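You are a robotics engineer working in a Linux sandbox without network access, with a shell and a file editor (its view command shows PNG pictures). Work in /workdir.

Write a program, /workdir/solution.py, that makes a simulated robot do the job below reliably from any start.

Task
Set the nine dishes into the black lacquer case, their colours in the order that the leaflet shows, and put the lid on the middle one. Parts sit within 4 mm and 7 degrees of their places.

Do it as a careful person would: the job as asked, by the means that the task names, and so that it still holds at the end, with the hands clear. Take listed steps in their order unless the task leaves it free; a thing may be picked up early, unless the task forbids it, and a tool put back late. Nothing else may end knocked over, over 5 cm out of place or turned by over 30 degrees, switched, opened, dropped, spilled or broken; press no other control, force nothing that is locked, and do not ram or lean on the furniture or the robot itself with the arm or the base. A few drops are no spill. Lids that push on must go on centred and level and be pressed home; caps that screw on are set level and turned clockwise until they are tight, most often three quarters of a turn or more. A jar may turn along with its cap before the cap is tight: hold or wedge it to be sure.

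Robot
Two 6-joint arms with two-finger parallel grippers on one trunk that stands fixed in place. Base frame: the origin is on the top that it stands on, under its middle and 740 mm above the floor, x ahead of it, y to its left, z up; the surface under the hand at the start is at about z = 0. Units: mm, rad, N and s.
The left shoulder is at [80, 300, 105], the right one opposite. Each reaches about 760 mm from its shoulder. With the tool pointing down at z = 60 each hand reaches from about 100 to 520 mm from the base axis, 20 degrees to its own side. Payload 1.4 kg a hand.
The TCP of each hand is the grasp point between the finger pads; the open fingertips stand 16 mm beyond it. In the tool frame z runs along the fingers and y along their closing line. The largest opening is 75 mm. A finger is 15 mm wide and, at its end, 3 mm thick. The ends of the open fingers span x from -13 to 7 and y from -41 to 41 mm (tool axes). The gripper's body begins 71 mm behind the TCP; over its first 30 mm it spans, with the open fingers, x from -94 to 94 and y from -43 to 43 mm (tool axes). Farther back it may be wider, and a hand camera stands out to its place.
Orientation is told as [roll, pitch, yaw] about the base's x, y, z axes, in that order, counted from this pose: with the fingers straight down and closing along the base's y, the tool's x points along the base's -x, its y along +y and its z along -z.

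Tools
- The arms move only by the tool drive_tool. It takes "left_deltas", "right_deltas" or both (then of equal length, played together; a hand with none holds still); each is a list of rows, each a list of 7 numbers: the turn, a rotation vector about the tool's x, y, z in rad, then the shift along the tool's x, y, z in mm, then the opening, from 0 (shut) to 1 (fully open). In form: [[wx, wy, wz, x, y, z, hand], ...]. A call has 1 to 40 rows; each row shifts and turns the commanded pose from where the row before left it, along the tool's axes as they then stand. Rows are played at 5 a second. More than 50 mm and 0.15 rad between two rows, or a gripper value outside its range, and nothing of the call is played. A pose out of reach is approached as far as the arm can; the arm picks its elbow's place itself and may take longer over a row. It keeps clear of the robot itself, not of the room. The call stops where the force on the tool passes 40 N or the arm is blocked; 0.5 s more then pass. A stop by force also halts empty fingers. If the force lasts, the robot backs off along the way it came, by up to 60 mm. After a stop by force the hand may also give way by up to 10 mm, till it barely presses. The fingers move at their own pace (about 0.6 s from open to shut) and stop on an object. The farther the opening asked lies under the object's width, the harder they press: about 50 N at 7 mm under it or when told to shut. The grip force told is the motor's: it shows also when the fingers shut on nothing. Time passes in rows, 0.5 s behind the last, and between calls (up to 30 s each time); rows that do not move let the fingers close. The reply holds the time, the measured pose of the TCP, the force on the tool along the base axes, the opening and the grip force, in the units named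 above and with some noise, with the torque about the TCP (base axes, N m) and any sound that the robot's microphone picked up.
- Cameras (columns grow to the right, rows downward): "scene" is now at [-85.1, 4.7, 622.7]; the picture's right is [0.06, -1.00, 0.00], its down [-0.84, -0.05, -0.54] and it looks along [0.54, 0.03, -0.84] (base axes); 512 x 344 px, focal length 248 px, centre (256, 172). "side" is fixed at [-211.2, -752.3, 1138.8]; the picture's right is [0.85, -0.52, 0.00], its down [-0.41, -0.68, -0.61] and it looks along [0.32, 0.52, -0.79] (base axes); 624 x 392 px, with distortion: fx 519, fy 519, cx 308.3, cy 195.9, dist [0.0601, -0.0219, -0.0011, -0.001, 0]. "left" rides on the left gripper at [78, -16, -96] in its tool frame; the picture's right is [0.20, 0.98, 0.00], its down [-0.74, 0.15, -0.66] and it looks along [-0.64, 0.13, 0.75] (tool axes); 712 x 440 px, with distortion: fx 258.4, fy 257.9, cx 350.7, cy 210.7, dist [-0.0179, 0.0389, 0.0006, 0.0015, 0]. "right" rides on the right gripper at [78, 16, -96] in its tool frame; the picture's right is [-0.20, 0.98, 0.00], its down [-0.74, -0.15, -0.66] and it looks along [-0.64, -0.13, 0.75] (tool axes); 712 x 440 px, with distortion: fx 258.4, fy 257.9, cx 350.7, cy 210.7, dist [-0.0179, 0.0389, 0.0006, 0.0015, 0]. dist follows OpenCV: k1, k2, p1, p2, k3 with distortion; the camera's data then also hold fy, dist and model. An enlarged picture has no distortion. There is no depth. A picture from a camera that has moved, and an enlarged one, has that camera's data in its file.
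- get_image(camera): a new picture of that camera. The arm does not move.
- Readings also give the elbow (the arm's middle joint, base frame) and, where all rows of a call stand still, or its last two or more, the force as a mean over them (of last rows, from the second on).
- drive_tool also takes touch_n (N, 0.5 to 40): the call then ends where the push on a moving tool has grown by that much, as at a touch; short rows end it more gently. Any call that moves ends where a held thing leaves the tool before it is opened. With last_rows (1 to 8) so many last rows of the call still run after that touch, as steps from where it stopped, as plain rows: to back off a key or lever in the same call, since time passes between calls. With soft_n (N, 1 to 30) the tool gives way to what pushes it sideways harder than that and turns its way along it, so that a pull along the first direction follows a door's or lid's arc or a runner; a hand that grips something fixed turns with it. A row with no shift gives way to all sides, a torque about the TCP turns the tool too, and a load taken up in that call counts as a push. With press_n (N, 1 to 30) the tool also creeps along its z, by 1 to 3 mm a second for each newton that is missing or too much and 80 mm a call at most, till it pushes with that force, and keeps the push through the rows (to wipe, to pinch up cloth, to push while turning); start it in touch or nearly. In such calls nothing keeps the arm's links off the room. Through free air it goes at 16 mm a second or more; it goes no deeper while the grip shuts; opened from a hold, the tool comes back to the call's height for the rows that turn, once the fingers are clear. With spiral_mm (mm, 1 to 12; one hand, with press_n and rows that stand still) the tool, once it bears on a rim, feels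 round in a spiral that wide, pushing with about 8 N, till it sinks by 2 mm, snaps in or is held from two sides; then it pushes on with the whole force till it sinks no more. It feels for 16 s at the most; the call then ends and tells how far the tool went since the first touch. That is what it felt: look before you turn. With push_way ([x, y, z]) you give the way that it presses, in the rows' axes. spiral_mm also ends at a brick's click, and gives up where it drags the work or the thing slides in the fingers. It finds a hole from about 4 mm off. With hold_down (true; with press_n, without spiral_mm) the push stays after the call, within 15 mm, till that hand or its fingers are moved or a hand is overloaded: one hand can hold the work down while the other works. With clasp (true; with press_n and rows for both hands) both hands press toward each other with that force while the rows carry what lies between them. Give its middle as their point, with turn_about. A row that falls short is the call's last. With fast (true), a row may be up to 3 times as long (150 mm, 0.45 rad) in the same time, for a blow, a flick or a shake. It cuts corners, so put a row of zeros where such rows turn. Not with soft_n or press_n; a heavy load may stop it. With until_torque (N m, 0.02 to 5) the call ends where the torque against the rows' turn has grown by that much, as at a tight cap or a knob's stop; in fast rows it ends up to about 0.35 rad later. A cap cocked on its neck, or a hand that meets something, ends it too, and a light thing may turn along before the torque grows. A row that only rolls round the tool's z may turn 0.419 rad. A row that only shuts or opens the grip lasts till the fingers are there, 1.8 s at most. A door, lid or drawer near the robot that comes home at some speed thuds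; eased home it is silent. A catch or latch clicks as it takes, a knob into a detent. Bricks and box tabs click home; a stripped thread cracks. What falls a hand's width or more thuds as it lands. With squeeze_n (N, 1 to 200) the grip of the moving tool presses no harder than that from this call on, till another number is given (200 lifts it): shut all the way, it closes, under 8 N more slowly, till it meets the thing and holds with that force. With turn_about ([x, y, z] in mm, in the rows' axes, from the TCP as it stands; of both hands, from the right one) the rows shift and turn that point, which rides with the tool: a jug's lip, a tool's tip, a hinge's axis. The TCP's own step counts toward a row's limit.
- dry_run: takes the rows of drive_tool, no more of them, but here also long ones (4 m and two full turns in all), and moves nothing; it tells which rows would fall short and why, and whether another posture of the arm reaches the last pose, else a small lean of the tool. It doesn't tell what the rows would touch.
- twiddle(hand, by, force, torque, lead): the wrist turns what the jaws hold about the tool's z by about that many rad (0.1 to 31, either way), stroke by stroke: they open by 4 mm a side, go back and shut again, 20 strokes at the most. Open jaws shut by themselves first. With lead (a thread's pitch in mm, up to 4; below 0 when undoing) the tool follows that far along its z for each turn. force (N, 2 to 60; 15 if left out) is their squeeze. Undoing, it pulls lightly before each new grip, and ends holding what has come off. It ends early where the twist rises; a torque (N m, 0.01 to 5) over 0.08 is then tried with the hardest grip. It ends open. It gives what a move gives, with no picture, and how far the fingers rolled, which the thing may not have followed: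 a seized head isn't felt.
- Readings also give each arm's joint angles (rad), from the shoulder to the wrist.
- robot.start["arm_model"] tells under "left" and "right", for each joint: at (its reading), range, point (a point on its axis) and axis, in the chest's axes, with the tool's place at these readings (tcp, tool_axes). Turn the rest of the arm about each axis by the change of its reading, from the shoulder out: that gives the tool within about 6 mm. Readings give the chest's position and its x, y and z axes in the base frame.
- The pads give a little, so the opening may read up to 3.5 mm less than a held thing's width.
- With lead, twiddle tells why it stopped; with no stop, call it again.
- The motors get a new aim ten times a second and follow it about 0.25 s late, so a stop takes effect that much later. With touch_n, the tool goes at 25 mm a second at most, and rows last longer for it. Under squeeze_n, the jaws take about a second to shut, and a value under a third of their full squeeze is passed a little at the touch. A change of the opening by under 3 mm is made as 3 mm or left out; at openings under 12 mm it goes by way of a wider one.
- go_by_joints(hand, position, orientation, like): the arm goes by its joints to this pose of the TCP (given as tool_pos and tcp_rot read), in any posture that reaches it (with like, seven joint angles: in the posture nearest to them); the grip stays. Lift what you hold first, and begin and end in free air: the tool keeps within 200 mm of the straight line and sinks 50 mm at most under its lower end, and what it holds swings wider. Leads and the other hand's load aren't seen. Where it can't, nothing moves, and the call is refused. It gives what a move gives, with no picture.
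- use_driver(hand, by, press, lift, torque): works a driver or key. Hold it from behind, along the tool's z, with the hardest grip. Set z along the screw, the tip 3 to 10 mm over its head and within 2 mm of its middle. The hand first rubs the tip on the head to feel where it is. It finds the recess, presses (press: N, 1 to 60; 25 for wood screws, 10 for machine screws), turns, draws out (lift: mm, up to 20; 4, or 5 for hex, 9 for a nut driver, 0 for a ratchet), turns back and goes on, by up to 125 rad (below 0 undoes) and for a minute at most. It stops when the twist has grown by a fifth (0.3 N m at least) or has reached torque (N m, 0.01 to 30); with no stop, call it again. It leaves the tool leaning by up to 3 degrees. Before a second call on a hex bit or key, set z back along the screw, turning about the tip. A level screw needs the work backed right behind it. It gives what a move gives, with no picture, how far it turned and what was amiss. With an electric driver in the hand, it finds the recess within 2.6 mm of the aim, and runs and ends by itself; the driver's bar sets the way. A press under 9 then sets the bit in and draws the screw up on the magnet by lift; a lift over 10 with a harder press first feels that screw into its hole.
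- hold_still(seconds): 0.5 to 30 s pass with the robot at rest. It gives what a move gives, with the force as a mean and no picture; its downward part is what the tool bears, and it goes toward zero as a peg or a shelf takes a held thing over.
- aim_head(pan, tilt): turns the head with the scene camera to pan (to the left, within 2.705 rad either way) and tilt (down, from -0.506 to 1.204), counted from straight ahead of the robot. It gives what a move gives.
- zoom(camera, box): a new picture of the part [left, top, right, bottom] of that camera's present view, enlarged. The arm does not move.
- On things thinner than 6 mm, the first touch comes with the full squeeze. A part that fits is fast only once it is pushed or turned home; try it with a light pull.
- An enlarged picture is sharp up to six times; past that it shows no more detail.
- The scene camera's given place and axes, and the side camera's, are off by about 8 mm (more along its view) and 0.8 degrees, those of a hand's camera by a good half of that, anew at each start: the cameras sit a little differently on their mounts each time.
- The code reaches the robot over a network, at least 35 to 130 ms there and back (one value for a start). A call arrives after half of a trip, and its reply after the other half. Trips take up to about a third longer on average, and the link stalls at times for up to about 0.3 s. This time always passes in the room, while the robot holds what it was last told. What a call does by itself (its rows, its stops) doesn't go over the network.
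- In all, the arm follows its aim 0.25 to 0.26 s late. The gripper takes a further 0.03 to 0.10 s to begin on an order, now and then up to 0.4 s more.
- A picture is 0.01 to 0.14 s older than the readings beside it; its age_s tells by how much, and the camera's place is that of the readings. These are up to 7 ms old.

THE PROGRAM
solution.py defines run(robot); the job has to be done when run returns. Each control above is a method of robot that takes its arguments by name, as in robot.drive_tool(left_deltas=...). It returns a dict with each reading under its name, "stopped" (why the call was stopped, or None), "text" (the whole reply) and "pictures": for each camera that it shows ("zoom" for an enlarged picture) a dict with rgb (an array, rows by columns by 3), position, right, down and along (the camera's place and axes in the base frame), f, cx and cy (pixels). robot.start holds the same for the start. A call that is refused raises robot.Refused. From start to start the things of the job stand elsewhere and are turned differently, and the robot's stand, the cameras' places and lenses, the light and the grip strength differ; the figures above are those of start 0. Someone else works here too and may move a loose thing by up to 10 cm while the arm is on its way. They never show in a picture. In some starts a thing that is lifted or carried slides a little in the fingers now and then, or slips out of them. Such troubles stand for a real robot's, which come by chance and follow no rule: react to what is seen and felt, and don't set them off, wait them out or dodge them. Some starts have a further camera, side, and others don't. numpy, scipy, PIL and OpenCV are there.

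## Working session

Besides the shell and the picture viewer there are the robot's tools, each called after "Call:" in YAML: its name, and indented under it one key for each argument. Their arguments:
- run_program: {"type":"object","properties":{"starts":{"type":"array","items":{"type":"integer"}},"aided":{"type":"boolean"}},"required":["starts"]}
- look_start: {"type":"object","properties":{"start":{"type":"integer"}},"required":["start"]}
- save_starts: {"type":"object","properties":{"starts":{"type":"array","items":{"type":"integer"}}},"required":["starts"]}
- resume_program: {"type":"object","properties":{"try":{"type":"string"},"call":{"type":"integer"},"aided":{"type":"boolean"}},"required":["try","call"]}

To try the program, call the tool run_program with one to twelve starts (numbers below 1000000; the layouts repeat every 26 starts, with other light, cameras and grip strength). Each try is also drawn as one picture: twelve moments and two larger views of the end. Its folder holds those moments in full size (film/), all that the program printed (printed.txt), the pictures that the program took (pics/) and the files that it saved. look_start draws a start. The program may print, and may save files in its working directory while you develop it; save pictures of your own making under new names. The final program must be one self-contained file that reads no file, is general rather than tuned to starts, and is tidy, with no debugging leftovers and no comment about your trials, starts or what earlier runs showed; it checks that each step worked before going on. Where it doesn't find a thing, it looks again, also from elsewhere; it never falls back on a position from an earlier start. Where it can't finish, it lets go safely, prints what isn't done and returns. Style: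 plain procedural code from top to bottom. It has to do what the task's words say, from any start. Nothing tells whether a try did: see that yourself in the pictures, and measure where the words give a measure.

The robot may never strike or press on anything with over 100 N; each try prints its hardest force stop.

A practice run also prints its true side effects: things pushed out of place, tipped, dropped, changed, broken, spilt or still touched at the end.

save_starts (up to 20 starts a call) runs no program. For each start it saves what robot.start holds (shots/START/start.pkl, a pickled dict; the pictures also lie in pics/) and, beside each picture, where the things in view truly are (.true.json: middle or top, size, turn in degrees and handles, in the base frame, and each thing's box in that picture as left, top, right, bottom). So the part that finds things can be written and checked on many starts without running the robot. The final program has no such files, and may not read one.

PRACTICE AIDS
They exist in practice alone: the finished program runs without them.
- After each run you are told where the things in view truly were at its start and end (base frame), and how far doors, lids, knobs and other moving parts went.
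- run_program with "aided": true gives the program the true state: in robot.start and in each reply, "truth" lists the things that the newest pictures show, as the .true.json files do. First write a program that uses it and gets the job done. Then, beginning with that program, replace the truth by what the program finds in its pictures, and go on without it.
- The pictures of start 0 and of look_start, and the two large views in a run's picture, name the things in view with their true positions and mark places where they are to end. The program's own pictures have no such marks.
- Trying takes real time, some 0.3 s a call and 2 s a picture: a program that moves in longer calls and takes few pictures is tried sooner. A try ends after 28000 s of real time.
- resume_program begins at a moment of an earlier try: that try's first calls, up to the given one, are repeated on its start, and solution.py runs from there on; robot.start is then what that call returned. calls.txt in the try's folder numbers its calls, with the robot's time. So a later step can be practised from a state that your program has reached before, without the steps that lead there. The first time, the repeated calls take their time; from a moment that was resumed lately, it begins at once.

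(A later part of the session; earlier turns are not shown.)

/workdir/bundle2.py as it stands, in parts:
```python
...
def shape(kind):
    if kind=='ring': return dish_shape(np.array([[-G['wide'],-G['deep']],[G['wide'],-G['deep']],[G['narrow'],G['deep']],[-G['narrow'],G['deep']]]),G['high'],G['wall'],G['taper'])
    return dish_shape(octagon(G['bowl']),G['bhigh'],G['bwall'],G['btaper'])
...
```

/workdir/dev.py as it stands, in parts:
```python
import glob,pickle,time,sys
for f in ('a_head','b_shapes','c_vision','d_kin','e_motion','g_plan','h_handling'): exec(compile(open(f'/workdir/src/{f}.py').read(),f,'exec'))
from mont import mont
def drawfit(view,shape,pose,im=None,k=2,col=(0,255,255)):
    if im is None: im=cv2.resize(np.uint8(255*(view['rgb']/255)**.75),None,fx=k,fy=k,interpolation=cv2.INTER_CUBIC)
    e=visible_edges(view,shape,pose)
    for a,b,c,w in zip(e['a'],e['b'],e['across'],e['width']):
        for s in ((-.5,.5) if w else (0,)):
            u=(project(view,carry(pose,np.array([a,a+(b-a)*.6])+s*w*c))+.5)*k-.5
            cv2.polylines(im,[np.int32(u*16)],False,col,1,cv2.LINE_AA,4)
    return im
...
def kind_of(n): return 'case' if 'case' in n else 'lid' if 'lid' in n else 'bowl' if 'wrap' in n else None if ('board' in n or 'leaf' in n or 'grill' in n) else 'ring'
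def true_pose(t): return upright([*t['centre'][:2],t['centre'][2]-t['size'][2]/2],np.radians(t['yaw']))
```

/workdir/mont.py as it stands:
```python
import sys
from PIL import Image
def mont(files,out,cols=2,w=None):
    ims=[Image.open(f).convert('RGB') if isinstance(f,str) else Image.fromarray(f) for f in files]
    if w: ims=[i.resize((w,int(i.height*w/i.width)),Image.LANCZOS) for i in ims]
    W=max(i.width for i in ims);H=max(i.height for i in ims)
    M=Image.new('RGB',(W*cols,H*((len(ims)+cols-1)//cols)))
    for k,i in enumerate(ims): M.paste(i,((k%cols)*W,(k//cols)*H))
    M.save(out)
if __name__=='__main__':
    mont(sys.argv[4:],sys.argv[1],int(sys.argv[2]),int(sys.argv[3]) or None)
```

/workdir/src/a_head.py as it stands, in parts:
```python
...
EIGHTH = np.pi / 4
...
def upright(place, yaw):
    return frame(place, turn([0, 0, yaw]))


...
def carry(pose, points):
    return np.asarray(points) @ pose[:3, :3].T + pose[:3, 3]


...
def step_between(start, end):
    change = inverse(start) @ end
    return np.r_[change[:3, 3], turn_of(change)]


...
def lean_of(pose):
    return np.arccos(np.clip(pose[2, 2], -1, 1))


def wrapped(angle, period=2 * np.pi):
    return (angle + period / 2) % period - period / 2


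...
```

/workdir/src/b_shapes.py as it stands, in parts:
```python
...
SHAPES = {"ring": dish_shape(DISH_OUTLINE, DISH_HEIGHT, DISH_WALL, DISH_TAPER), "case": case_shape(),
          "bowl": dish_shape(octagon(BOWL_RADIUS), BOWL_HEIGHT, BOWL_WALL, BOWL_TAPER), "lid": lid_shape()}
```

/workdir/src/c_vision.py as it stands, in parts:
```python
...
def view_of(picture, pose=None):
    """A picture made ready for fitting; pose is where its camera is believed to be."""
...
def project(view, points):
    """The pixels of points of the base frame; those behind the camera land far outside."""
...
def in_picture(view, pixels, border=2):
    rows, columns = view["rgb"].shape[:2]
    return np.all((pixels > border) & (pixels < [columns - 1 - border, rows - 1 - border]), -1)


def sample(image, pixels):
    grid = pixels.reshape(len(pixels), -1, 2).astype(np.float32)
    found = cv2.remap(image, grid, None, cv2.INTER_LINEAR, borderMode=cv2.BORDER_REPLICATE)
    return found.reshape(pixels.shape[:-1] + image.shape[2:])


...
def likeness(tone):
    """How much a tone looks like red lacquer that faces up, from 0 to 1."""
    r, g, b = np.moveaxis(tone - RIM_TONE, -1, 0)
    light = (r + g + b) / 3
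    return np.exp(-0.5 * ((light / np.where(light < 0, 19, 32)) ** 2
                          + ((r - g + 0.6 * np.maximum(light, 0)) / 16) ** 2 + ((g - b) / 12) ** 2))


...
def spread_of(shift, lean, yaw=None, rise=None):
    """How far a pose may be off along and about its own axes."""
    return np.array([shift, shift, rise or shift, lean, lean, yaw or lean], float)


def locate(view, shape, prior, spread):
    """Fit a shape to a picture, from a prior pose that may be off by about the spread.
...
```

Call:
run_program:
  starts: [27,31,34,42,44,47,61,67]
  aided: true

```text
start 27: the program ran to its end; ended at 42 s after 26 calls; force stops 0; side effects: none; picture: runs/014_start27/film.png
truly, at the start (base frame, mm): lacquer case middle [302.0, -42.0, 9.0], turned -94.0 degrees; carrot dish middle [180.0, -264.0, 26.0], turned 142.0 degrees; cucumber dish middle [222.0, 159.0, 26.0], turned -84.0 degrees; egg yolk dish middle [208.0, 421.0, 26.0], turned 8.0 degrees; beef dish middle [215.0, -380.0, 26.0], turned 46.0 degrees; egg white dish middle [317.0, -395.0, 26.0], turned 100.0 degrees; pepper dish middle [251.0, 301.0, 26.0], turned 83.0 degrees; mushroom dish middle [258.0, -521.0, 23.0], turned 154.0 degrees; radish dish middle [351.0, 407.0, 26.0], turned 67.0 degrees; wheat wrap dish middle [327.0, 176.0, 32.0], turned -82.0 degrees; inlaid lid middle [323.0, -255.0, 24.0], turned -102.0 degrees; dish board middle [272.0, 268.0, 4.0], turned -92.0 degrees; dish board middle [265.0, -345.0, 4.0], turned -90.0 degrees; nine dishes leaflet middle [568.0, 73.0, 133.0], turned -94.0 degrees
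truly, at the end (base frame, mm): lacquer case middle [302.0, -42.0, 9.0], turned -94.0 degrees; carrot dish middle [180.0, -264.0, 26.0], turned 142.0 degrees; cucumber dish middle [222.0, 159.0, 26.0], turned -84.0 degrees; egg yolk dish middle [208.0, 421.0, 26.0], turned 8.0 degrees; beef dish middle [215.0, -380.0, 26.0], turned 46.0 degrees; egg white dish middle [317.0, -395.0, 26.0], turned 100.0 degrees; pepper dish middle [251.0, 301.0, 26.0], turned 83.0 degrees; mushroom dish middle [258.0, -521.0, 23.0], turned 154.0 degrees; radish dish middle [351.0, 407.0, 26.0], turned 67.0 degrees; wheat wrap dish middle [327.0, 176.0, 32.0], turned -82.0 degrees; inlaid lid middle [323.0, -255.0, 24.0], turned -102.0 degrees; dish board middle [272.0, 268.0, 4.0], turned -92.0 degrees; dish board middle [265.0, -345.0, 4.0], turned -90.0 degrees; nine dishes leaflet middle [568.0, 73.0, 133.0], turned -94.0 degrees

start 31: the program ran to its end; ended at 41 s after 26 calls; force stops 0; side effects: none; picture: runs/014_start31/film.png
truly, at the start (base frame, mm): lacquer case middle [335.0, 10.0, 9.0], turned -90.0 degrees; carrot dish middle [236.0, -165.0, 26.0], turned -164.0 degrees; cucumber dish middle [276.0, 231.0, 26.0], turned -90.0 degrees; egg yolk dish middle [329.0, 474.0, 26.0], turned -80.0 degrees; beef dish middle [263.0, -294.0, 26.0], turned 89.0 degrees; egg white dish middle [389.0, -329.0, 26.0], turned -175.0 degrees; pepper dish middle [291.0, 340.0, 26.0], turned 87.0 degrees; mushroom dish middle [312.0, -446.0, 26.0], turned -28.0 degrees; radish dish middle [433.0, 384.0, 26.0], turned 169.0 degrees; wheat wrap dish middle [398.0, 198.0, 32.0], turned 42.0 degrees; inlaid lid middle [371.0, -220.0, 24.0], turned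 -122.0 degrees; dish board middle [338.0, 333.0, 4.0], turned -98.0 degrees; dish board middle [310.0, -292.0, 4.0], turned -87.0 degrees; nine dishes leaflet middle [604.0, 92.0, 133.0], turned -92.0 degrees
truly, at the end (base frame, mm): lacquer case middle [335.0, 10.0, 9.0], turned -90.0 degrees; carrot dish middle [236.0, -165.0, 26.0], turned -164.0 degrees; cucumber dish middle [276.0, 231.0, 26.0], turned -90.0 degrees; egg yolk dish middle [329.0, 474.0, 26.0], turned -80.0 degrees; beef dish middle [263.0, -294.0, 26.0], turned 89.0 degrees; egg white dish middle [389.0, -329.0, 26.0], turned -175.0 degrees; pepper dish middle [291.0, 340.0, 26.0], turned 87.0 degrees; mushroom dish middle [312.0, -446.0, 26.0], turned -28.0 degrees; radish dish middle [433.0, 384.0, 26.0], turned 169.0 degrees; wheat wrap dish middle [398.0, 198.0, 32.0], turned 42.0 degrees; inlaid lid middle [371.0, -220.0, 24.0], turned -122.0 degrees; dish board middle [310.0, -292.0, 4.0], turned -87.0 degrees; dish board middle [338.0, 333.0, 4.0], turned -98.0 degrees; nine dishes leaflet middle [604.0, 92.0, 133.0], turned -92.0 degrees

start 34: the program ran to its end; ended at 41 s after 26 calls; force stops 0; side effects: none; picture: runs/014_start34/film.png
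truly, at the start (base frame, mm): lacquer case middle [292.0, 21.0, 9.0], turned -89.0 degrees; carrot dish middle [187.0, -162.0, 26.0], turned 92.0 degrees; cucumber dish middle [218.0, 205.0, 26.0], turned -82.0 degrees; egg yolk dish middle [140.0, 465.0, 23.0], turned 108.0 degrees; beef dish middle [223.0, -298.0, 26.0], turned 91.0 degrees; egg white dish middle [326.0, -340.0, 26.0], turned 105.0 degrees; pepper dish middle [241.0, 325.0, 26.0], turned 168.0 degrees; mushroom dish middle [275.0, -449.0, 26.0], turned 158.0 degrees; radish dish middle [310.0, 492.0, 23.0], turned -55.0 degrees; wheat wrap dish middle [345.0, 223.0, 32.0], turned 177.0 degrees; inlaid lid middle [334.0, -212.0, 24.0], turned -75.0 degrees; dish board middle [270.0, -294.0, 4.0], turned -85.0 degrees; dish board middle [265.0, 315.0, 4.0], turned -90.0 degrees; nine dishes leaflet middle [552.0, -39.0, 133.0], turned -94.0 degrees
truly, at the end (base frame, mm): lacquer case middle [292.0, 21.0, 9.0], turned -89.0 degrees; carrot dish middle [187.0, -162.0, 26.0], turned 92.0 degrees; cucumber dish middle [218.0, 205.0, 26.0], turned -82.0 degrees; egg yolk dish middle [140.0, 465.0, 23.0], turned 108.0 degrees; beef dish middle [223.0, -298.0, 26.0], turned 91.0 degrees; egg white dish middle [326.0, -340.0, 26.0], turned 105.0 degrees; pepper dish middle [241.0, 325.0, 26.0], turned 168.0 degrees; mushroom dish middle [275.0, -449.0, 26.0], turned 158.0 degrees; radish dish middle [310.0, 492.0, 23.0], turned -55.0 degrees; wheat wrap dish middle [345.0, 223.0, 32.0], turned 177.0 degrees; inlaid lid middle [334.0, -212.0, 24.0], turned -75.0 degrees; dish board middle [270.0, -294.0, 4.0], turned -85.0 degrees; dish board middle [265.0, 315.0, 4.0], turned -90.0 degrees;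 nine dishes leaflet middle [552.0, -39.0, 133.0], turned -94.0 degrees

start 42: the program ran to its end; ended at 40 s after 25 calls; force stops 0; side effects: none; picture: runs/014_start42/film.png
truly, at the start (base frame, mm): lacquer case middle [324.0, 86.0, 9.0], turned -87.0 degrees; carrot dish middle [240.0, -108.0, 26.0], turned -29.0 degrees; cucumber dish middle [267.0, 292.0, 26.0], turned -81.0 degrees; egg yolk dish middle [185.0, 375.0, 22.0], turned 88.0 degrees; beef dish middle [276.0, -211.0, 26.0], turned 88.0 degrees; egg white dish middle [383.0, -266.0, 26.0], turned 138.0 degrees; pepper dish middle [265.0, 402.0, 26.0], turned 96.0 degrees; mushroom dish middle [249.0, -316.0, 26.0], turned 9.0 degrees; radish dish middle [350.0, 551.0, 26.0], turned -172.0 degrees; wheat wrap dish middle [371.0, 313.0, 32.0], turned -79.0 degrees; inlaid lid middle [378.0, -127.0, 24.0], turned 149.0 degrees; dish board middle [323.0, -209.0, 4.0], turned -88.0 degrees; dish board middle [312.0, 402.0, 4.0], turned -89.0 degrees
truly, at the end (base frame, mm): lacquer case middle [324.0, 86.0, 9.0], turned -87.0 degrees; carrot dish middle [240.0, -108.0, 26.0], turned -29.0 degrees; cucumber dish middle [267.0, 292.0, 26.0], turned -81.0 degrees; egg yolk dish middle [185.0, 375.0, 22.0], turned 88.0 degrees; beef dish middle [276.0, -211.0, 26.0], turned 88.0 degrees; egg white dish middle [383.0, -266.0, 26.0], turned 138.0 degrees; pepper dish middle [265.0, 402.0, 26.0], turned 96.0 degrees; mushroom dish middle [249.0, -316.0, 26.0], turned 9.0 degrees; radish dish middle [350.0, 551.0, 26.0], turned -172.0 degrees; wheat wrap dish middle [371.0, 313.0, 32.0], turned -79.0 degrees; inlaid lid middle [378.0, -127.0, 24.0], turned 149.0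 degrees; dish board middle [323.0, -209.0, 4.0], turned -88.0 degrees; dish board middle [312.0, 402.0, 4.0], turned -89.0 degrees; nine dishes leaflet middle [594.0, 143.0, 133.0], turned -101.0 degrees

start 44: the program ran to its end; ended at 43 s after 26 calls; force stops 0; side effects: none; picture: runs/014_start44/film.png
truly, at the start (base frame, mm): lacquer case middle [330.0, 68.0, 9.0], turned -93.0 degrees; carrot dish middle [242.0, -108.0, 26.0], turned 97.0 degrees; cucumber dish middle [271.0, 257.0, 26.0], turned -83.0 degrees; egg yolk dish middle [257.0, 539.0, 24.0], turned 23.0 degrees; beef dish middle [268.0, -245.0, 26.0], turned 86.0 degrees; egg white dish middle [367.0, -295.0, 26.0], turned 100.0 degrees; pepper dish middle [265.0, 400.0, 26.0], turned 130.0 degrees; mushroom dish middle [353.0, -418.0, 23.0], turned -179.0 degrees; radish dish middle [430.0, 422.0, 25.0], turned 48.0 degrees; wheat wrap dish middle [374.0, 292.0, 32.0], turned 76.0 degrees; inlaid lid middle [373.0, -155.0, 24.0], turned -102.0 degrees; dish board middle [315.0, -245.0, 4.0], turned -90.0 degrees; dish board middle [319.0, 366.0, 4.0], turned -91.0 degrees; nine dishes leaflet middle [577.0, 110.0, 133.0], turned -92.0 degrees
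truly, at the end (base frame, mm): lacquer case middle [330.0, 68.0, 9.0], turned -93.0 degrees; carrot dish middle [242.0, -108.0, 26.0], turned 97.0 degrees; cucumber dish middle [271.0, 257.0, 26.0], turned -83.0 degrees; egg yolk dish middle [257.0, 539.0, 24.0], turned 23.0 degrees; beef dish middle [268.0, -245.0, 26.0], turned 86.0 degrees; egg white dish middle [367.0, -295.0, 26.0], turned 100.0 degrees; pepper dish middle [265.0, 400.0, 26.0], turned 130.0 degrees; mushroom dish middle [353.0, -418.0, 23.0], turned -179.0 degrees; radish dish middle [430.0, 422.0, 25.0], turned 48.0 degrees; wheat wrap dish middle [374.0, 292.0, 32.0], turned 76.0 degrees; inlaid lid middle [373.0, -155.0, 24.0], turned -102.0 degrees; dish board middle [315.0, -245.0, 4.0], turned -90.0 degrees; dish board middle [319.0, 366.0, 4.0], turned -91.0 degrees; nine dishes leaflet middle [577.0, 110.0, 133.0], turned -92.0 degrees

start 47: the program ran to its end; ended at 42 s after 26 calls; force stops 0; side effects: none; picture: runs/014_start47/film.png
truly, at the start (base frame, mm): lacquer case middle [364.0, 67.0, 9.0], turned -84.0 degrees; carrot dish middle [209.0, -191.0, 23.0], turned 39.0 degrees; cucumber dish middle [268.0, 255.0, 26.0], turned -82.0 degrees; egg yolk dish middle [224.0, 474.0, 26.0], turned -97.0 degrees; beef dish middle [293.0, -317.0, 26.0], turned -74.0 degrees; egg white dish middle [385.0, -296.0, 26.0], turned 101.0 degrees; pepper dish middle [271.0, 355.0, 26.0], turned 18.0 degrees; mushroom dish middle [305.0, -414.0, 25.0], turned -6.0 degrees; radish dish middle [332.0, 453.0, 26.0], turned 83.0 degrees; wheat wrap dish middle [396.0, 286.0, 32.0], turned 145.0 degrees; inlaid lid middle [389.0, -156.0, 24.0], turned -101.0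 degrees; dish board middle [333.0, -247.0, 4.0], turned -89.0 degrees; dish board middle [315.0, 365.0, 4.0], turned -90.0 degrees; nine dishes leaflet middle [616.0, 34.0, 133.0], turned -94.0 degrees
truly, at the end (base frame, mm): lacquer case middle [364.0, 67.0, 9.0], turned -84.0 degrees; carrot dish middle [209.0, -191.0, 23.0], turned 39.0 degrees; cucumber dish middle [268.0, 255.0, 26.0], turned -82.0 degrees; egg yolk dish middle [224.0, 474.0, 26.0], turned -97.0 degrees; beef dish middle [293.0, -317.0, 26.0], turned -74.0 degrees; egg white dish middle [385.0, -296.0, 26.0], turned 101.0 degrees; pepper dish middle [271.0, 355.0, 26.0], turned 18.0 degrees; mushroom dish middle [305.0, -414.0, 25.0], turned -6.0 degrees; radish dish middle [332.0, 453.0, 26.0], turned 83.0 degrees; wheat wrap dish middle [396.0, 286.0, 32.0], turned 145.0 degrees; inlaid lid middle [389.0, -156.0, 24.0], turned -101.0 degrees; dish board middle [333.0, -247.0, 4.0], turned -89.0 degrees; dish board middle [315.0, 365.0, 4.0], turned -90.0 degrees; nine dishes leaflet middle [616.0, 34.0, 133.0], turned -94.0 degrees

start 61: the program ran to its end; ended at 43 s after 26 calls; force stops 0; side effects: none; picture: runs/014_start61/film.png
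truly, at the start (base frame, mm): lacquer case middle [377.0, 21.0, 9.0], turned -89.0 degrees; carrot dish middle [229.0, -201.0, 26.0], turned 1.0 degrees; cucumber dish middle [291.0, 204.0, 26.0], turned -81.0 degrees; egg yolk dish middle [292.0, 476.0, 26.0], turned -14.0 degrees; beef dish middle [268.0, -295.0, 26.0], turned 86.0 degrees; egg white dish middle [375.0, -363.0, 26.0], turned -23.0 degrees; pepper dish middle [290.0, 314.0, 26.0], turned 96.0 degrees; mushroom dish middle [208.0, -405.0, 26.0], turned 96.0 degrees; radish dish middle [426.0, 458.0, 26.0], turned 81.0 degrees; wheat wrap dish middle [391.0, 199.0, 32.0], turned -170.0 degrees; inlaid lid middle [373.0, -205.0, 24.0], turned -102.0 degrees; dish board middle [337.0, 315.0, 4.0], turned -89.0 degrees; dish board middle [315.0, -295.0, 4.0], turned -90.0 degrees; nine dishes leaflet middle [619.0, 58.0, 133.0], turned -90.0 degrees
truly, at the end (base frame, mm): lacquer case middle [377.0, 21.0, 9.0], turned -89.0 degrees; carrot dish middle [229.0, -201.0, 26.0], turned 1.0 degrees; cucumber dish middle [291.0, 204.0, 26.0], turned -81.0 degrees; egg yolk dish middle [292.0, 476.0, 26.0], turned -14.0 degrees; beef dish middle [268.0, -295.0, 26.0], turned 86.0 degrees; egg white dish middle [375.0, -363.0, 26.0], turned -23.0 degrees; pepper dish middle [290.0, 314.0, 26.0], turned 96.0 degrees; mushroom dish middle [208.0, -405.0, 26.0], turned 96.0 degrees; radish dish middle [426.0, 458.0, 26.0], turned 81.0 degrees; wheat wrap dish middle [391.0, 199.0, 32.0], turned -170.0 degrees; inlaid lid middle [373.0, -205.0, 24.0], turned -102.0 degrees; dish board middle [315.0, -295.0, 4.0], turned -90.0 degrees; dish board middle [337.0, 315.0, 4.0], turned -89.0 degrees; nine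 dishes leaflet middle [619.0, 58.0, 133.0], turned -90.0 degrees

start 67: the program ran to its end; ended at 41 s after 26 calls; force stops 0; side effects: none; picture: runs/014_start67/film.png
truly, at the start (base frame, mm): lacquer case middle [270.0, -42.0, 9.0], turned -94.0 degrees; carrot dish middle [230.0, -232.0, 26.0], turned -100.0 degrees; cucumber dish middle [215.0, 156.0, 26.0], turned -88.0 degrees; egg yolk dish middle [213.0, 375.0, 26.0], turned 161.0 degrees; beef dish middle [223.0, -342.0, 26.0], turned 82.0 degrees; egg white dish middle [349.0, -413.0, 26.0], turned -93.0 degrees; pepper dish middle [226.0, 266.0, 26.0], turned 89.0 degrees; mushroom dish middle [157.0, -478.0, 26.0], turned 117.0 degrees; radish dish middle [376.0, 352.0, 26.0], turned -30.0 degrees; wheat wrap dish middle [337.0, 167.0, 32.0], turned 123.0 degrees; inlaid lid middle [334.0, -259.0, 24.0], turned -106.0 degrees; dish board middle [273.0, 261.0, 4.0], turned -96.0 degrees; dish board middle [269.0, -345.0, 4.0], turned -94.0 degrees; nine dishes leaflet middle [535.0, -13.0, 133.0], turned -90.0 degrees
truly, at the end (base frame, mm): lacquer case middle [270.0, -42.0, 9.0], turned -94.0 degrees; carrot dish middle [230.0, -232.0, 26.0], turned -100.0 degrees; cucumber dish middle [215.0, 156.0, 26.0], turned -88.0 degrees; egg yolk dish middle [213.0, 375.0, 26.0], turned 161.0 degrees; beef dish middle [223.0, -342.0, 26.0], turned 82.0 degrees; egg white dish middle [349.0, -413.0, 26.0], turned -93.0 degrees; pepper dish middle [226.0, 266.0, 26.0], turned 89.0 degrees; mushroom dish middle [157.0, -478.0, 26.0], turned 117.0 degrees; radish dish middle [376.0, 352.0, 26.0], turned -30.0 degrees; wheat wrap dish middle [337.0, 167.0, 32.0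], turned 123.0 degrees; inlaid lid middle [334.0, -259.0, 24.0], turned -106.0 degrees; dish board middle [273.0, 261.0, 4.0], turned -96.0 degrees; dish board middle [269.0, -345.0, 4.0], turned -94.0 degrees; nine dishes leaflet middle [535.0, -13.0, 133.0], turned -90.0 degrees
```

```bash
cd /workdir && cat > src/f_search.py <<'E'
# ---------------------------------------------------------------- finding things anywhere in a picture

PLAN_STEP, PLAN_REACH = 1.25, 300.0
FOOD_HEIGHT = 22.0


def plan_of(view, centre, height):
    """The picture as seen from straight above on a level plane: slopes along x and y, and lacquer nearby."""
    steps = np.arange(-PLAN_REACH, PLAN_REACH, PLAN_STEP)
    points = np.stack(np.meshgrid(centre[0] + steps, centre[1] + steps, [height], indexing="ij"), -1)[:, :, 0]
    pixels = project(view, points)
    tone = sample(view["tone"], pixels)
    smooth = cv2.GaussianBlur(tone, (0, 0), 0.7) * np.where(in_picture(view, pixels), 1, np.nan).astype(np.float32)[..., None]
    return *np.nan_to_num(np.gradient(smooth, axis=(0, 1))), maximum_filter(likeness(tone), 3)


def edge_map(plan, direction, band, light):
    """Where the plan shows an edge that faces in this direction, on a grid of half its fineness."""
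    along_x, along_y, lacquer = plan
    across = along_x * np.float32(np.cos(direction)) + along_y * np.float32(np.sin(direction))
    lengthwise = along_y * np.float32(np.cos(direction)) - along_x * np.float32(np.sin(direction))
    steep = light * across.sum(2) if light else np.abs(across).sum(2)
    steep = np.maximum(steep - 1.5 * np.abs(lengthwise).sum(2), 0)
    answer = steep / (steep + 14) * (lacquer if band else 1)
    return cv2.blur(cv2.dilate(answer.astype(np.float32), np.ones((4, 4))), (3, 3))[::2, ::2]


def likely_poses(view, shape, centre, period, count):
    """The upright poses round a centre, at its height, in which a shape's level edges fit best."""
    edges = shape["edges"]
    middles = (edges["a"] + edges["b"]) / 2
    level = np.flatnonzero((edges["face"][:, 2] > 0.9) & (edges["weight"] > 0.5))
    plans = {height: plan_of(view, centre, centre[2] + height) for height in np.unique(middles[level, 2].round())}
    yaws, size, margin = np.arange(0, period - 0.01, EIGHTH / 6), round(PLAN_REACH / PLAN_STEP), 50
    maps, scores = {}, np.zeros((len(yaws), size, size), np.float32)
    for score, yaw in zip(scores, yaws):
        shifts = margin + np.round(carry(upright([0, 0, 0], yaw), middles) / (2 * PLAN_STEP)).astype(int)
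        for piece in level:
            across, light = edges["across"][piece], edges["light"][piece]
            sector = round((np.arctan2(across[1], across[0]) + yaw) / (EIGHTH / 3)) % (24 if light else 12)
            key = (middles[piece, 2].round(), sector, edges["width"][piece] > 0, light)
            if key not in maps:
                maps[key] = np.pad(edge_map(plans[key[0]], sector * EIGHTH / 3, *key[2:]), margin)
            score += maps[key][shifts[piece, 0]:, shifts[piece, 1]:][:size, :size] / len(level)
    peaks = np.argwhere((scores == maximum_filter(scores, (min(7, len(yaws)), 13, 13), mode="wrap")) & (scores > 0.15))
    peaks = peaks[np.argsort(-scores[tuple(peaks.T)])[:count]]
    return [upright(centre + np.r_[2 * PLAN_STEP * place - PLAN_REACH, 0], yaws[index]) for index, *place in peaks
            for place in [np.array(place)]], scores[tuple(peaks.T)]
E
sed -i "s/'e_motion','g_plan'/'e_motion','f_search','g_plan'/" dev.py
cat > t23.py <<'E'
from dev import *
RUNS=sorted(glob.glob('runs/01[34]_*/survey.pkl'))
def load(f):
    S,t=pickle.load(open(f,'rb'));V=[]
    for tag,p,x in S:
        v=view_of(p,x and x[0])
        if x: v['blocks']=x[1]
        V.append((tag,v))
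    return V,t
if __name__=='__main__':
  np.set_printoptions(precision=2,suppress=True,linewidth=200)
  for f in RUNS[:int(sys.argv[1])]:
    V,t=load(f);print(f)
    for tag,v in V:
        if tag not in('tile380','tile-380','tile0'): continue
        c=np.array([285,int(tag[4:]),7.])
        for k,per,cnt in (('ring',2*np.pi,16),('bowl',EIGHTH,3),('lid',EIGHTH,3),('case',EIGHTH,2)):
            if (k=='case')!=(tag=='tile0'): continue
            t0=time.time();P,sc=likely_poses(v,SHAPES[k],c*[1,1,k!='case'],per,cnt);t1=time.time();o=[]
            for p,s in zip(P,sc):
                e,q,_=locate(v,SHAPES[k],p,spread_of(4,.1,.08,5) if k!='case' else spread_of(4,.02,.05,6))
                n=min((n for n in t if kind_of(n)),key=lambda n:np.linalg.norm(true_pose(t[n])[:2,3]-e[:2,3]));d=step_between(true_pose(t[n]),e)
                ok=kind_of(n)==k and np.linalg.norm(d[:2])<25 and abs(wrapped(d[5],per))<.15
                o.append(f"{s:.2f}/{q:.2f}"+(':'+n[:2]+n[4] if ok else ''))
            print(' ',tag,k,f"{t1-t0:.1f}s {time.time()-t1:.1f}s",*o)
E
python t23.py 9
```

```text
runs/013_start32/survey.pkl
  tile380 ring 0.3s 0.6s 0.71/0.93:ras 0.69/0.93:pee 0.68/0.93:cum 0.53/0.92:egy 0.50/0.69 0.46/0.66 0.46/0.74 0.45/0.73 0.45/0.73 0.44/0.76 0.38/0.61 0.37/0.56 0.37/0.61 0.36/0.59 0.36/0.69 0.36/0.65
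  tile380 bowl 0.2s 0.1s 0.73/0.94:wht 0.28/0.50 0.28/0.48
  tile380 lid 0.6s 0.1s 0.55/0.93 0.36/0.67 0.33/0.70
  tile0 case 0.5s 0.2s 0.67/0.98:lau 0.22/0.47
  tile-380 ring 0.3s 0.6s 0.76/0.93:egw 0.75/0.93:be  0.73/0.93:mur 0.66/0.91:cao 0.58/0.77 0.53/0.72 0.52/0.74 0.51/0.70 0.49/0.72 0.47/0.75 0.45/0.71 0.43/0.70 0.38/0.59 0.35/0.62 0.35/0.50 0.35/0.63
  tile-380 bowl 0.2s 0.1s 0.36/0.50 0.28/0.48 0.28/0.45
  tile-380 lid 0.5s 0.1s 0.83/0.95:ini 0.36/0.70 0.34/0.69
runs/014_start27/survey.pkl
  tile380 ring 0.3s 0.6s 0.79/0.93:cum 0.72/0.93:egy 0.72/0.93:pee 0.65/0.91:ras 0.52/0.70 0.51/0.69 0.50/0.65 0.49/0.70 0.48/0.64 0.46/0.73 0.44/0.64 0.41/0.66 0.40/0.61 0.40/0.60 0.40/0.61 0.39/0.67
  tile380 bowl 0.2s 0.1s 0.77/0.94:wht 0.28/0.42 0.26/0.26
  tile380 lid 0.5s 0.1s 0.57/0.87 0.35/0.68 0.34/0.60
  tile0 case 0.5s 0.2s 0.53/0.98:lau 0.20/0.46
  tile-380 ring 0.3s 0.6s 0.77/0.93:be  0.76/0.93:egw 0.74/0.92:cao 0.55/0.67 0.53/0.69 0.53/0.75 0.52/0.71 0.51/0.69 0.47/0.78 0.42/0.90 0.39/0.58 0.39/0.52 0.36/0.62 0.35/0.56 0.34/0.54 0.33/0.55
  tile-380 bowl 0.2s 0.1s 0.32/0.45 0.31/0.56 0.30/0.44
  tile-380 lid 0.5s 0.1s 0.82/0.95:ini 0.34/0.67 0.30/0.65
runs/014_start31/survey.pkl
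  tile380 ring 0.3s 0.5s 0.72/0.93 0.66/0.92 0.64/0.93 0.52/0.71 0.49/0.71 0.49/0.76 0.48/0.86 0.47/0.81 0.41/0.72 0.41/0.74 0.37/0.67 0.35/0.59 0.34/0.53 0.34/0.62 0.34/0.56 0.34/0.63
  tile380 bowl 0.2s 0.1s 0.63/0.94 0.35/0.52 0.30/0.42
  tile380 lid 0.6s 0.1s 0.37/0.67 0.35/0.74 0.34/0.75
  tile0 case 0.5s 0.2s 0.70/0.98:lau 0.19/0.49
  tile-380 ring 0.3s 0.6s 0.75/0.93:be  0.74/0.92:mur 0.67/0.94:egw 0.67/0.91:cao 0.55/0.68 0.51/0.67 0.51/0.71 0.48/0.74 0.45/0.78 0.45/0.71 0.45/0.73 0.40/0.69 0.36/0.57 0.32/0.53 0.31/0.53 0.30/0.54
  tile-380 bowl 0.2s 0.1s 0.29/0.51 0.27/0.46 0.26/0.52
  tile-380 lid 0.5s 0.1s 0.79/0.95:ini 0.35/0.76 0.33/0.70
runs/014_start34/survey.pkl
  tile380 ring 0.3s 0.6s 0.70/0.93:pee 0.69/0.93:cum 0.55/0.93:ras 0.53/0.70 0.47/0.71 0.45/0.69 0.45/0.69 0.39/0.67 0.37/0.67 0.36/0.61 0.35/0.61 0.34/0.60 0.34/0.69 0.33/0.60 0.33/0.61 0.33/0.60
  tile380 bowl 0.2s 0.1s 0.71/0.95:wht 0.28/0.44 0.26/0.32
  tile380 lid 0.5s 0.1s 0.34/0.73 0.33/0.75 0.32/0.71
  tile0 case 0.5s 0.2s 0.60/0.98:lau 0.20/0.55
  tile-380 ring 0.3s 0.6s 0.74/0.93:be  0.74/0.94:mur 0.71/0.93:cao 0.71/0.92:egw 0.54/0.71 0.53/0.72 0.52/0.74 0.50/0.72 0.49/0.72 0.48/0.75 0.48/0.69 0.46/0.74 0.34/0.55 0.34/0.54 0.32/0.51 0.32/0.47
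  tile-380 bowl 0.2s 0.2s 0.30/0.53 0.29/0.47 0.27/0.49
  tile-380 lid 0.6s 0.1s 0.82/0.95:ini 0.35/0.72 0.31/0.70
runs/014_start42/survey.pkl
  tile380 ring 0.3s 0.6s 0.71/0.93:cum 0.68/0.93:pee 0.61/0.90 0.60/0.92:egy 0.48/0.74 0.48/0.66 0.48/0.69 0.45/0.67 0.44/0.77 0.44/0.61 0.44/0.69 0.43/0.77 0.40/0.70 0.39/0.61 0.39/0.65 0.39/0.58
  tile380 bowl 0.2s 0.2s 0.70/0.91:wht 0.37/0.53 0.36/0.58
  tile380 lid 0.6s 0.1s 0.35/0.73 0.34/0.68 0.33/0.68
  tile0 case 0.5s 0.2s 0.61/0.98:lau 0.22/0.48
  tile-380 ring 0.3s 0.6s 0.77/0.92:egw 0.74/0.93:mur 0.68/0.89:be  0.53/0.80 0.53/0.88:cao 0.52/0.70 0.52/0.72 0.48/0.69 0.47/0.75 0.47/0.75 0.45/0.58 0.42/0.62 0.39/0.77 0.36/0.53 0.36/0.62 0.36/0.79
  tile-380 bowl 0.2s 0.1s 0.33/0.51 0.31/0.52 0.30/0.47
  tile-380 lid 0.5s 0.1s 0.61/0.93:ini 0.32/0.61 0.31/0.66
runs/014_start44/survey.pkl
  tile380 ring 0.3s 0.6s 0.74/0.93:pee 0.73/0.93:cum 0.55/0.74 0.53/0.93:egy 0.51/0.78 0.51/0.76 0.50/0.90:ras 0.48/0.74 0.42/0.66 0.39/0.64 0.39/0.60 0.39/0.66 0.38/0.56 0.36/0.64 0.36/0.57 0.36/0.59
  tile380 bowl 0.2s 0.2s 0.76/0.95:wht 0.30/0.41 0.30/0.61
  tile380 lid 0.6s 0.1s 0.38/0.78 0.35/0.68 0.32/0.68
  tile0 case 0.5s 0.2s 0.64/0.98:lau 0.28/0.55
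  tile-380 ring 0.3s 0.6s 0.73/0.93:egw 0.68/0.93:be  0.54/0.81 0.52/0.75 0.50/0.75 0.48/0.93:mur 0.46/0.76 0.40/0.60 0.40/0.83:cao 0.38/0.79 0.36/0.59 0.32/0.59 0.32/0.59 0.32/0.45 0.31/0.40 0.31/0.56
  tile-380 bowl 0.2s 0.1s 0.33/0.55 0.31/0.67 0.29/0.57
  tile-380 lid 0.6s 0.1s 0.77/0.95:ini 0.41/0.71 0.34/0.67
runs/014_start47/survey.pkl
  tile380 ring 0.3s 0.6s 0.74/0.93:ras 0.74/0.93:pee 0.69/0.93:cum 0.65/0.94:egy 0.53/0.67 0.51/0.72 0.49/0.75 0.45/0.72 0.45/0.72 0.45/0.73 0.44/0.63 0.43/0.70 0.43/0.64 0.43/0.61 0.42/0.68 0.41/0.58
  tile380 bowl 0.2s 0.1s 0.74/0.92:wht 0.32/0.58 0.31/0.53
  tile380 lid 0.6s 0.1s 0.39/0.71 0.35/0.79 0.33/0.63
  tile0 case 0.5s 0.2s 0.68/0.98:lau 0.19/0.45
  tile-380 ring 0.3s 0.6s 0.72/0.94:be  0.71/0.93:egw 0.65/0.91:cao 0.56/0.80 0.56/0.77 0.54/0.93:mur 0.51/0.76 0.51/0.69 0.48/0.65 0.45/0.79 0.42/0.70 0.41/0.76 0.39/0.54 0.38/0.59 0.36/0.59 0.35/0.57
  tile-380 bowl 0.2s 0.1s 0.34/0.53 0.30/0.61 0.29/0.48
  tile-380 lid 0.6s 0.1s 0.76/0.95:ini 0.39/0.70 0.38/0.70
runs/014_start61/survey.pkl
  tile380 ring 0.3s 0.6s 0.70/0.93:cum 0.65/0.93:pee 0.63/0.93:egy 0.62/0.91:ras 0.47/0.67 0.46/0.70 0.46/0.74 0.45/0.66 0.44/0.71 0.43/0.77 0.42/0.66 0.40/0.73 0.40/0.59 0.39/0.60 0.38/0.60 0.38/0.64
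  tile380 bowl 0.2s 0.2s 0.73/0.95:wht 0.33/0.51 0.31/0.48
  tile380 lid 0.6s 0.1s 0.36/0.71 0.34/0.66 0.34/0.76
  tile0 case 0.5s 0.2s 0.65/0.98:lau 0.20/0.54
  tile-380 ring 0.3s 0.6s 0.73/0.93:be  0.72/0.92:egw 0.72/0.92:cao 0.70/0.93:mur 0.57/0.69 0.50/0.68 0.50/0.77 0.49/0.76 0.49/0.66 0.48/0.74 0.48/0.64 0.46/0.71 0.36/0.59 0.33/0.61 0.33/0.53 0.33/0.46
  tile-380 bowl 0.2s 0.1s 0.37/0.56 0.30/0.45 0.29/0.52
  tile-380 lid 0.6s 0.1s 0.79/0.95:ini 0.34/0.69 0.31/0.67
runs/014_start67/survey.pkl
  tile380 ring 0.3s 0.6s 0.76/0.93:pee 0.72/0.93:ras 0.70/0.93:cum 0.61/0.93:egy 0.54/0.65 0.50/0.73 0.48/0.72 0.47/0.71 0.46/0.67 0.45/0.65 0.42/0.67 0.41/0.62 0.37/0.59 0.37/0.55 0.37/0.62 0.36/0.69
  tile380 bowl 0.2s 0.1s 0.68/0.95:wht 0.31/0.43 0.27/0.47
  tile380 lid 0.6s 0.1s 0.33/0.71 0.32/0.64 0.32/0.61
  tile0 case 0.5s 0.2s 0.56/0.98:lau 0.20/0.42
  tile-380 ring 0.3s 0.6s 0.73/0.93:cao 0.69/0.93:be  0.68/0.93:egw 0.51/0.64 0.50/0.73 0.50/0.71 0.48/0.71 0.45/0.72 0.44/0.70 0.35/0.55:mur 0.34/0.53 0.33/0.54 0.31/0.53 0.31/0.52 0.31/0.50 0.29/0.49
  tile-380 bowl 0.2s 0.2s 0.26/0.41 0.25/0.47 0.25/0.55
  tile-380 lid 0.7s 0.1s 0.81/0.95:ini 0.32/0.69 0.30/0.70
```

```bash
cd /workdir && cat > t24.py <<'E'
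from t23 import *
np.set_printoptions(precision=0,suppress=True,linewidth=200);ims=[]
for f in RUNS:
    V,t=load(f);o=[]
    for tag,v in V:
        if tag not in('tile380','tile-380','tile0'): continue
        c=np.array([285,int(tag[4:]),7.]);im=None
        for k,per,cnt in (('ring',2*np.pi,16),('bowl',EIGHTH,1),('case',EIGHTH,1)):
            if (k=='case')!=(tag=='tile0'): continue
            P,sc=likely_poses(v,SHAPES[k],c*[1,1,k!='case'],per,cnt)
            for p,s in zip(P,sc):
                e,q,_=locate(v,SHAPES[k],p,spread_of(4,.1,.08,5) if k!='case' else spread_of(4,.02,.05,6))
                if q<.82: continue
                im=drawfit(v,SHAPES[k],e,im)
                n=min((n for n in t if kind_of(n)),key=lambda n:np.linalg.norm(true_pose(t[n])[:2,3]-e[:2,3]))
                o.append(f"{n[:5]}{e[:3,3]-true_pose(t[n])[:3,3]}t{np.degrees(lean_of(e)):.0f}/{t[n]['tilt']:.0f}")
        if (f[14:16],tag) in (('31','tile380'),('27','tile-380'),('34','tile380'),('67','tile-380'),('44','tile-380'),('42','tile380')): ims.append(im)
    print(f[14:16],*o)
mont(ims,'m1.png',2,960)
E
python t24.py
```

```text
32 radis[-4. -0. -4.]t0/0 peppe[-5. -1. -3.]t1/0 cucum[-4. -2. -4.]t1/0 egg y[-5.  1. -3.]t0/0 wheat[-3. -1. -3.]t0/0 lacqu[-4. -4. -1.]t0/0 egg w[ 0. -5. -4.]t0/0 beef [-1. -6. -4.]t1/0 mushr[-0. -7. -4.]t1/0 carro[-0. -4. -1.]t9/11
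27 cucum[ -7.  12. -10.]t1/0 egg y[-8. 13. -6.]t1/0 peppe[-8. 12. -8.]t1/0 radis[-10.  10.  -5.]t2/0 wheat[-7. 12. -9.]t1/0 lacqu[ -7.  12. -12.]t1/0 beef [-10.  14. -10.]t3/0 egg w[-12.  17.  -8.]t2/0 carro[ -8.  13. -10.]t3/0 mushr[-13.  26.  -2.]t13/11
31 peppe[30.  8.  3.]t1/0 radis[36. 10.  2.]t2/0 cucum[27.  6.  2.]t1/0 egg y[34. 13.  3.]t2/0 wheat[29.  4.  3.]t2/0 lacqu[21.  2.  5.]t1/0 beef [19. -0. -5.]t1/0 mushr[17. -1. -5.]t2/0 egg w[19. -2. -3.]t1/0 carro[20.  1. -3.]t1/0
34 peppe[-3.  7. -9.]t1/0 cucum[-1.  6. -9.]t1/0 radis[-9.  0. -3.]t12/11 wheat[-0.  9. -9.]t0/0 lacqu[ 1.  6. -8.]t0/0 beef [ 6.  4. -9.]t1/0 mushr[ 7.  5. -6.]t1/0 carro[  3.   4. -10.]t1/0 egg w[ 6.  7. -7.]t0/0
42 cucum[ 4. 13.  5.]t3/0 peppe[ 8. 18.  4.]t2/0 radis[14. 27.  1.]t2/0 egg y[ 2. 12. 13.]t10/10 wheat[ 6. 12.  8.]t2/0 lacqu[-7.  4. 18.]t0/0 egg w[ 0. -5.  4.]t1/0 mushr[-5. -4.  5.]t0/0 beef [-0. -1.  5.]t5/0 carro[ 1. -1.  0.]t2/0
44 peppe[14. 15.  1.]t3/0 cucum[11. 11.  2.]t1/0 egg y[13. 14.  3.]t11/12 radis[16. 17.  1.]t8/10 wheat[12. 11.  6.]t1/0 lacqu[8. 8. 8.]t1/0 egg w[11.  4.  2.]t1/0 beef [10.  4.  2.]t1/0 mushr[11.  6.  2.]t13/13 carro[10.  5.  0.]t1/0
47 radis[ 6. 11. -1.]t1/0 peppe[ 6.  9. -0.]t1/0 cucum[ 7.  9. -0.]t1/0 egg y[ 4.  9. -0.]t1/0 wheat[8. 9. 2.]t0/0 lacqu[6. 6. 7.]t1/0 beef [11.  0.  5.]t1/0 egg w[14.  0.  5.]t1/0 carro[11.  2.  7.]t10/11 mushr[16. -1.  2.]t11/14
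61 cucum[1. 5. 7.]t2/0 peppe[3. 9. 5.]t1/0 egg y[ 7. 15.  4.]t2/0 radis[13. 16.  1.]t2/0 wheat[ 1.  2. 10.]t2/0 lacqu[-7. -2. 15.]t0/0 beef [-5. -7.  5.]t0/0 egg w[ -4. -10.   5.]t1/0 carro[-5. -6.  5.]t2/0 mushr[-9. -8.  7.]t0/0
67 peppe[ 18.   6. -10.]t1/0 radis[14.  5. -6.]t1/0 cucum[ 20.   6. -11.]t3/0 egg y[17.  3. -9.]t2/0 wheat[ 21.   8. -11.]t1/0 lacqu[ 23.   6. -11.]t1/0 carro[23.  8. -8.]t2/0 beef [23.  6. -9.]t1/0 egg w[23.  9. -4.]t1/0
```

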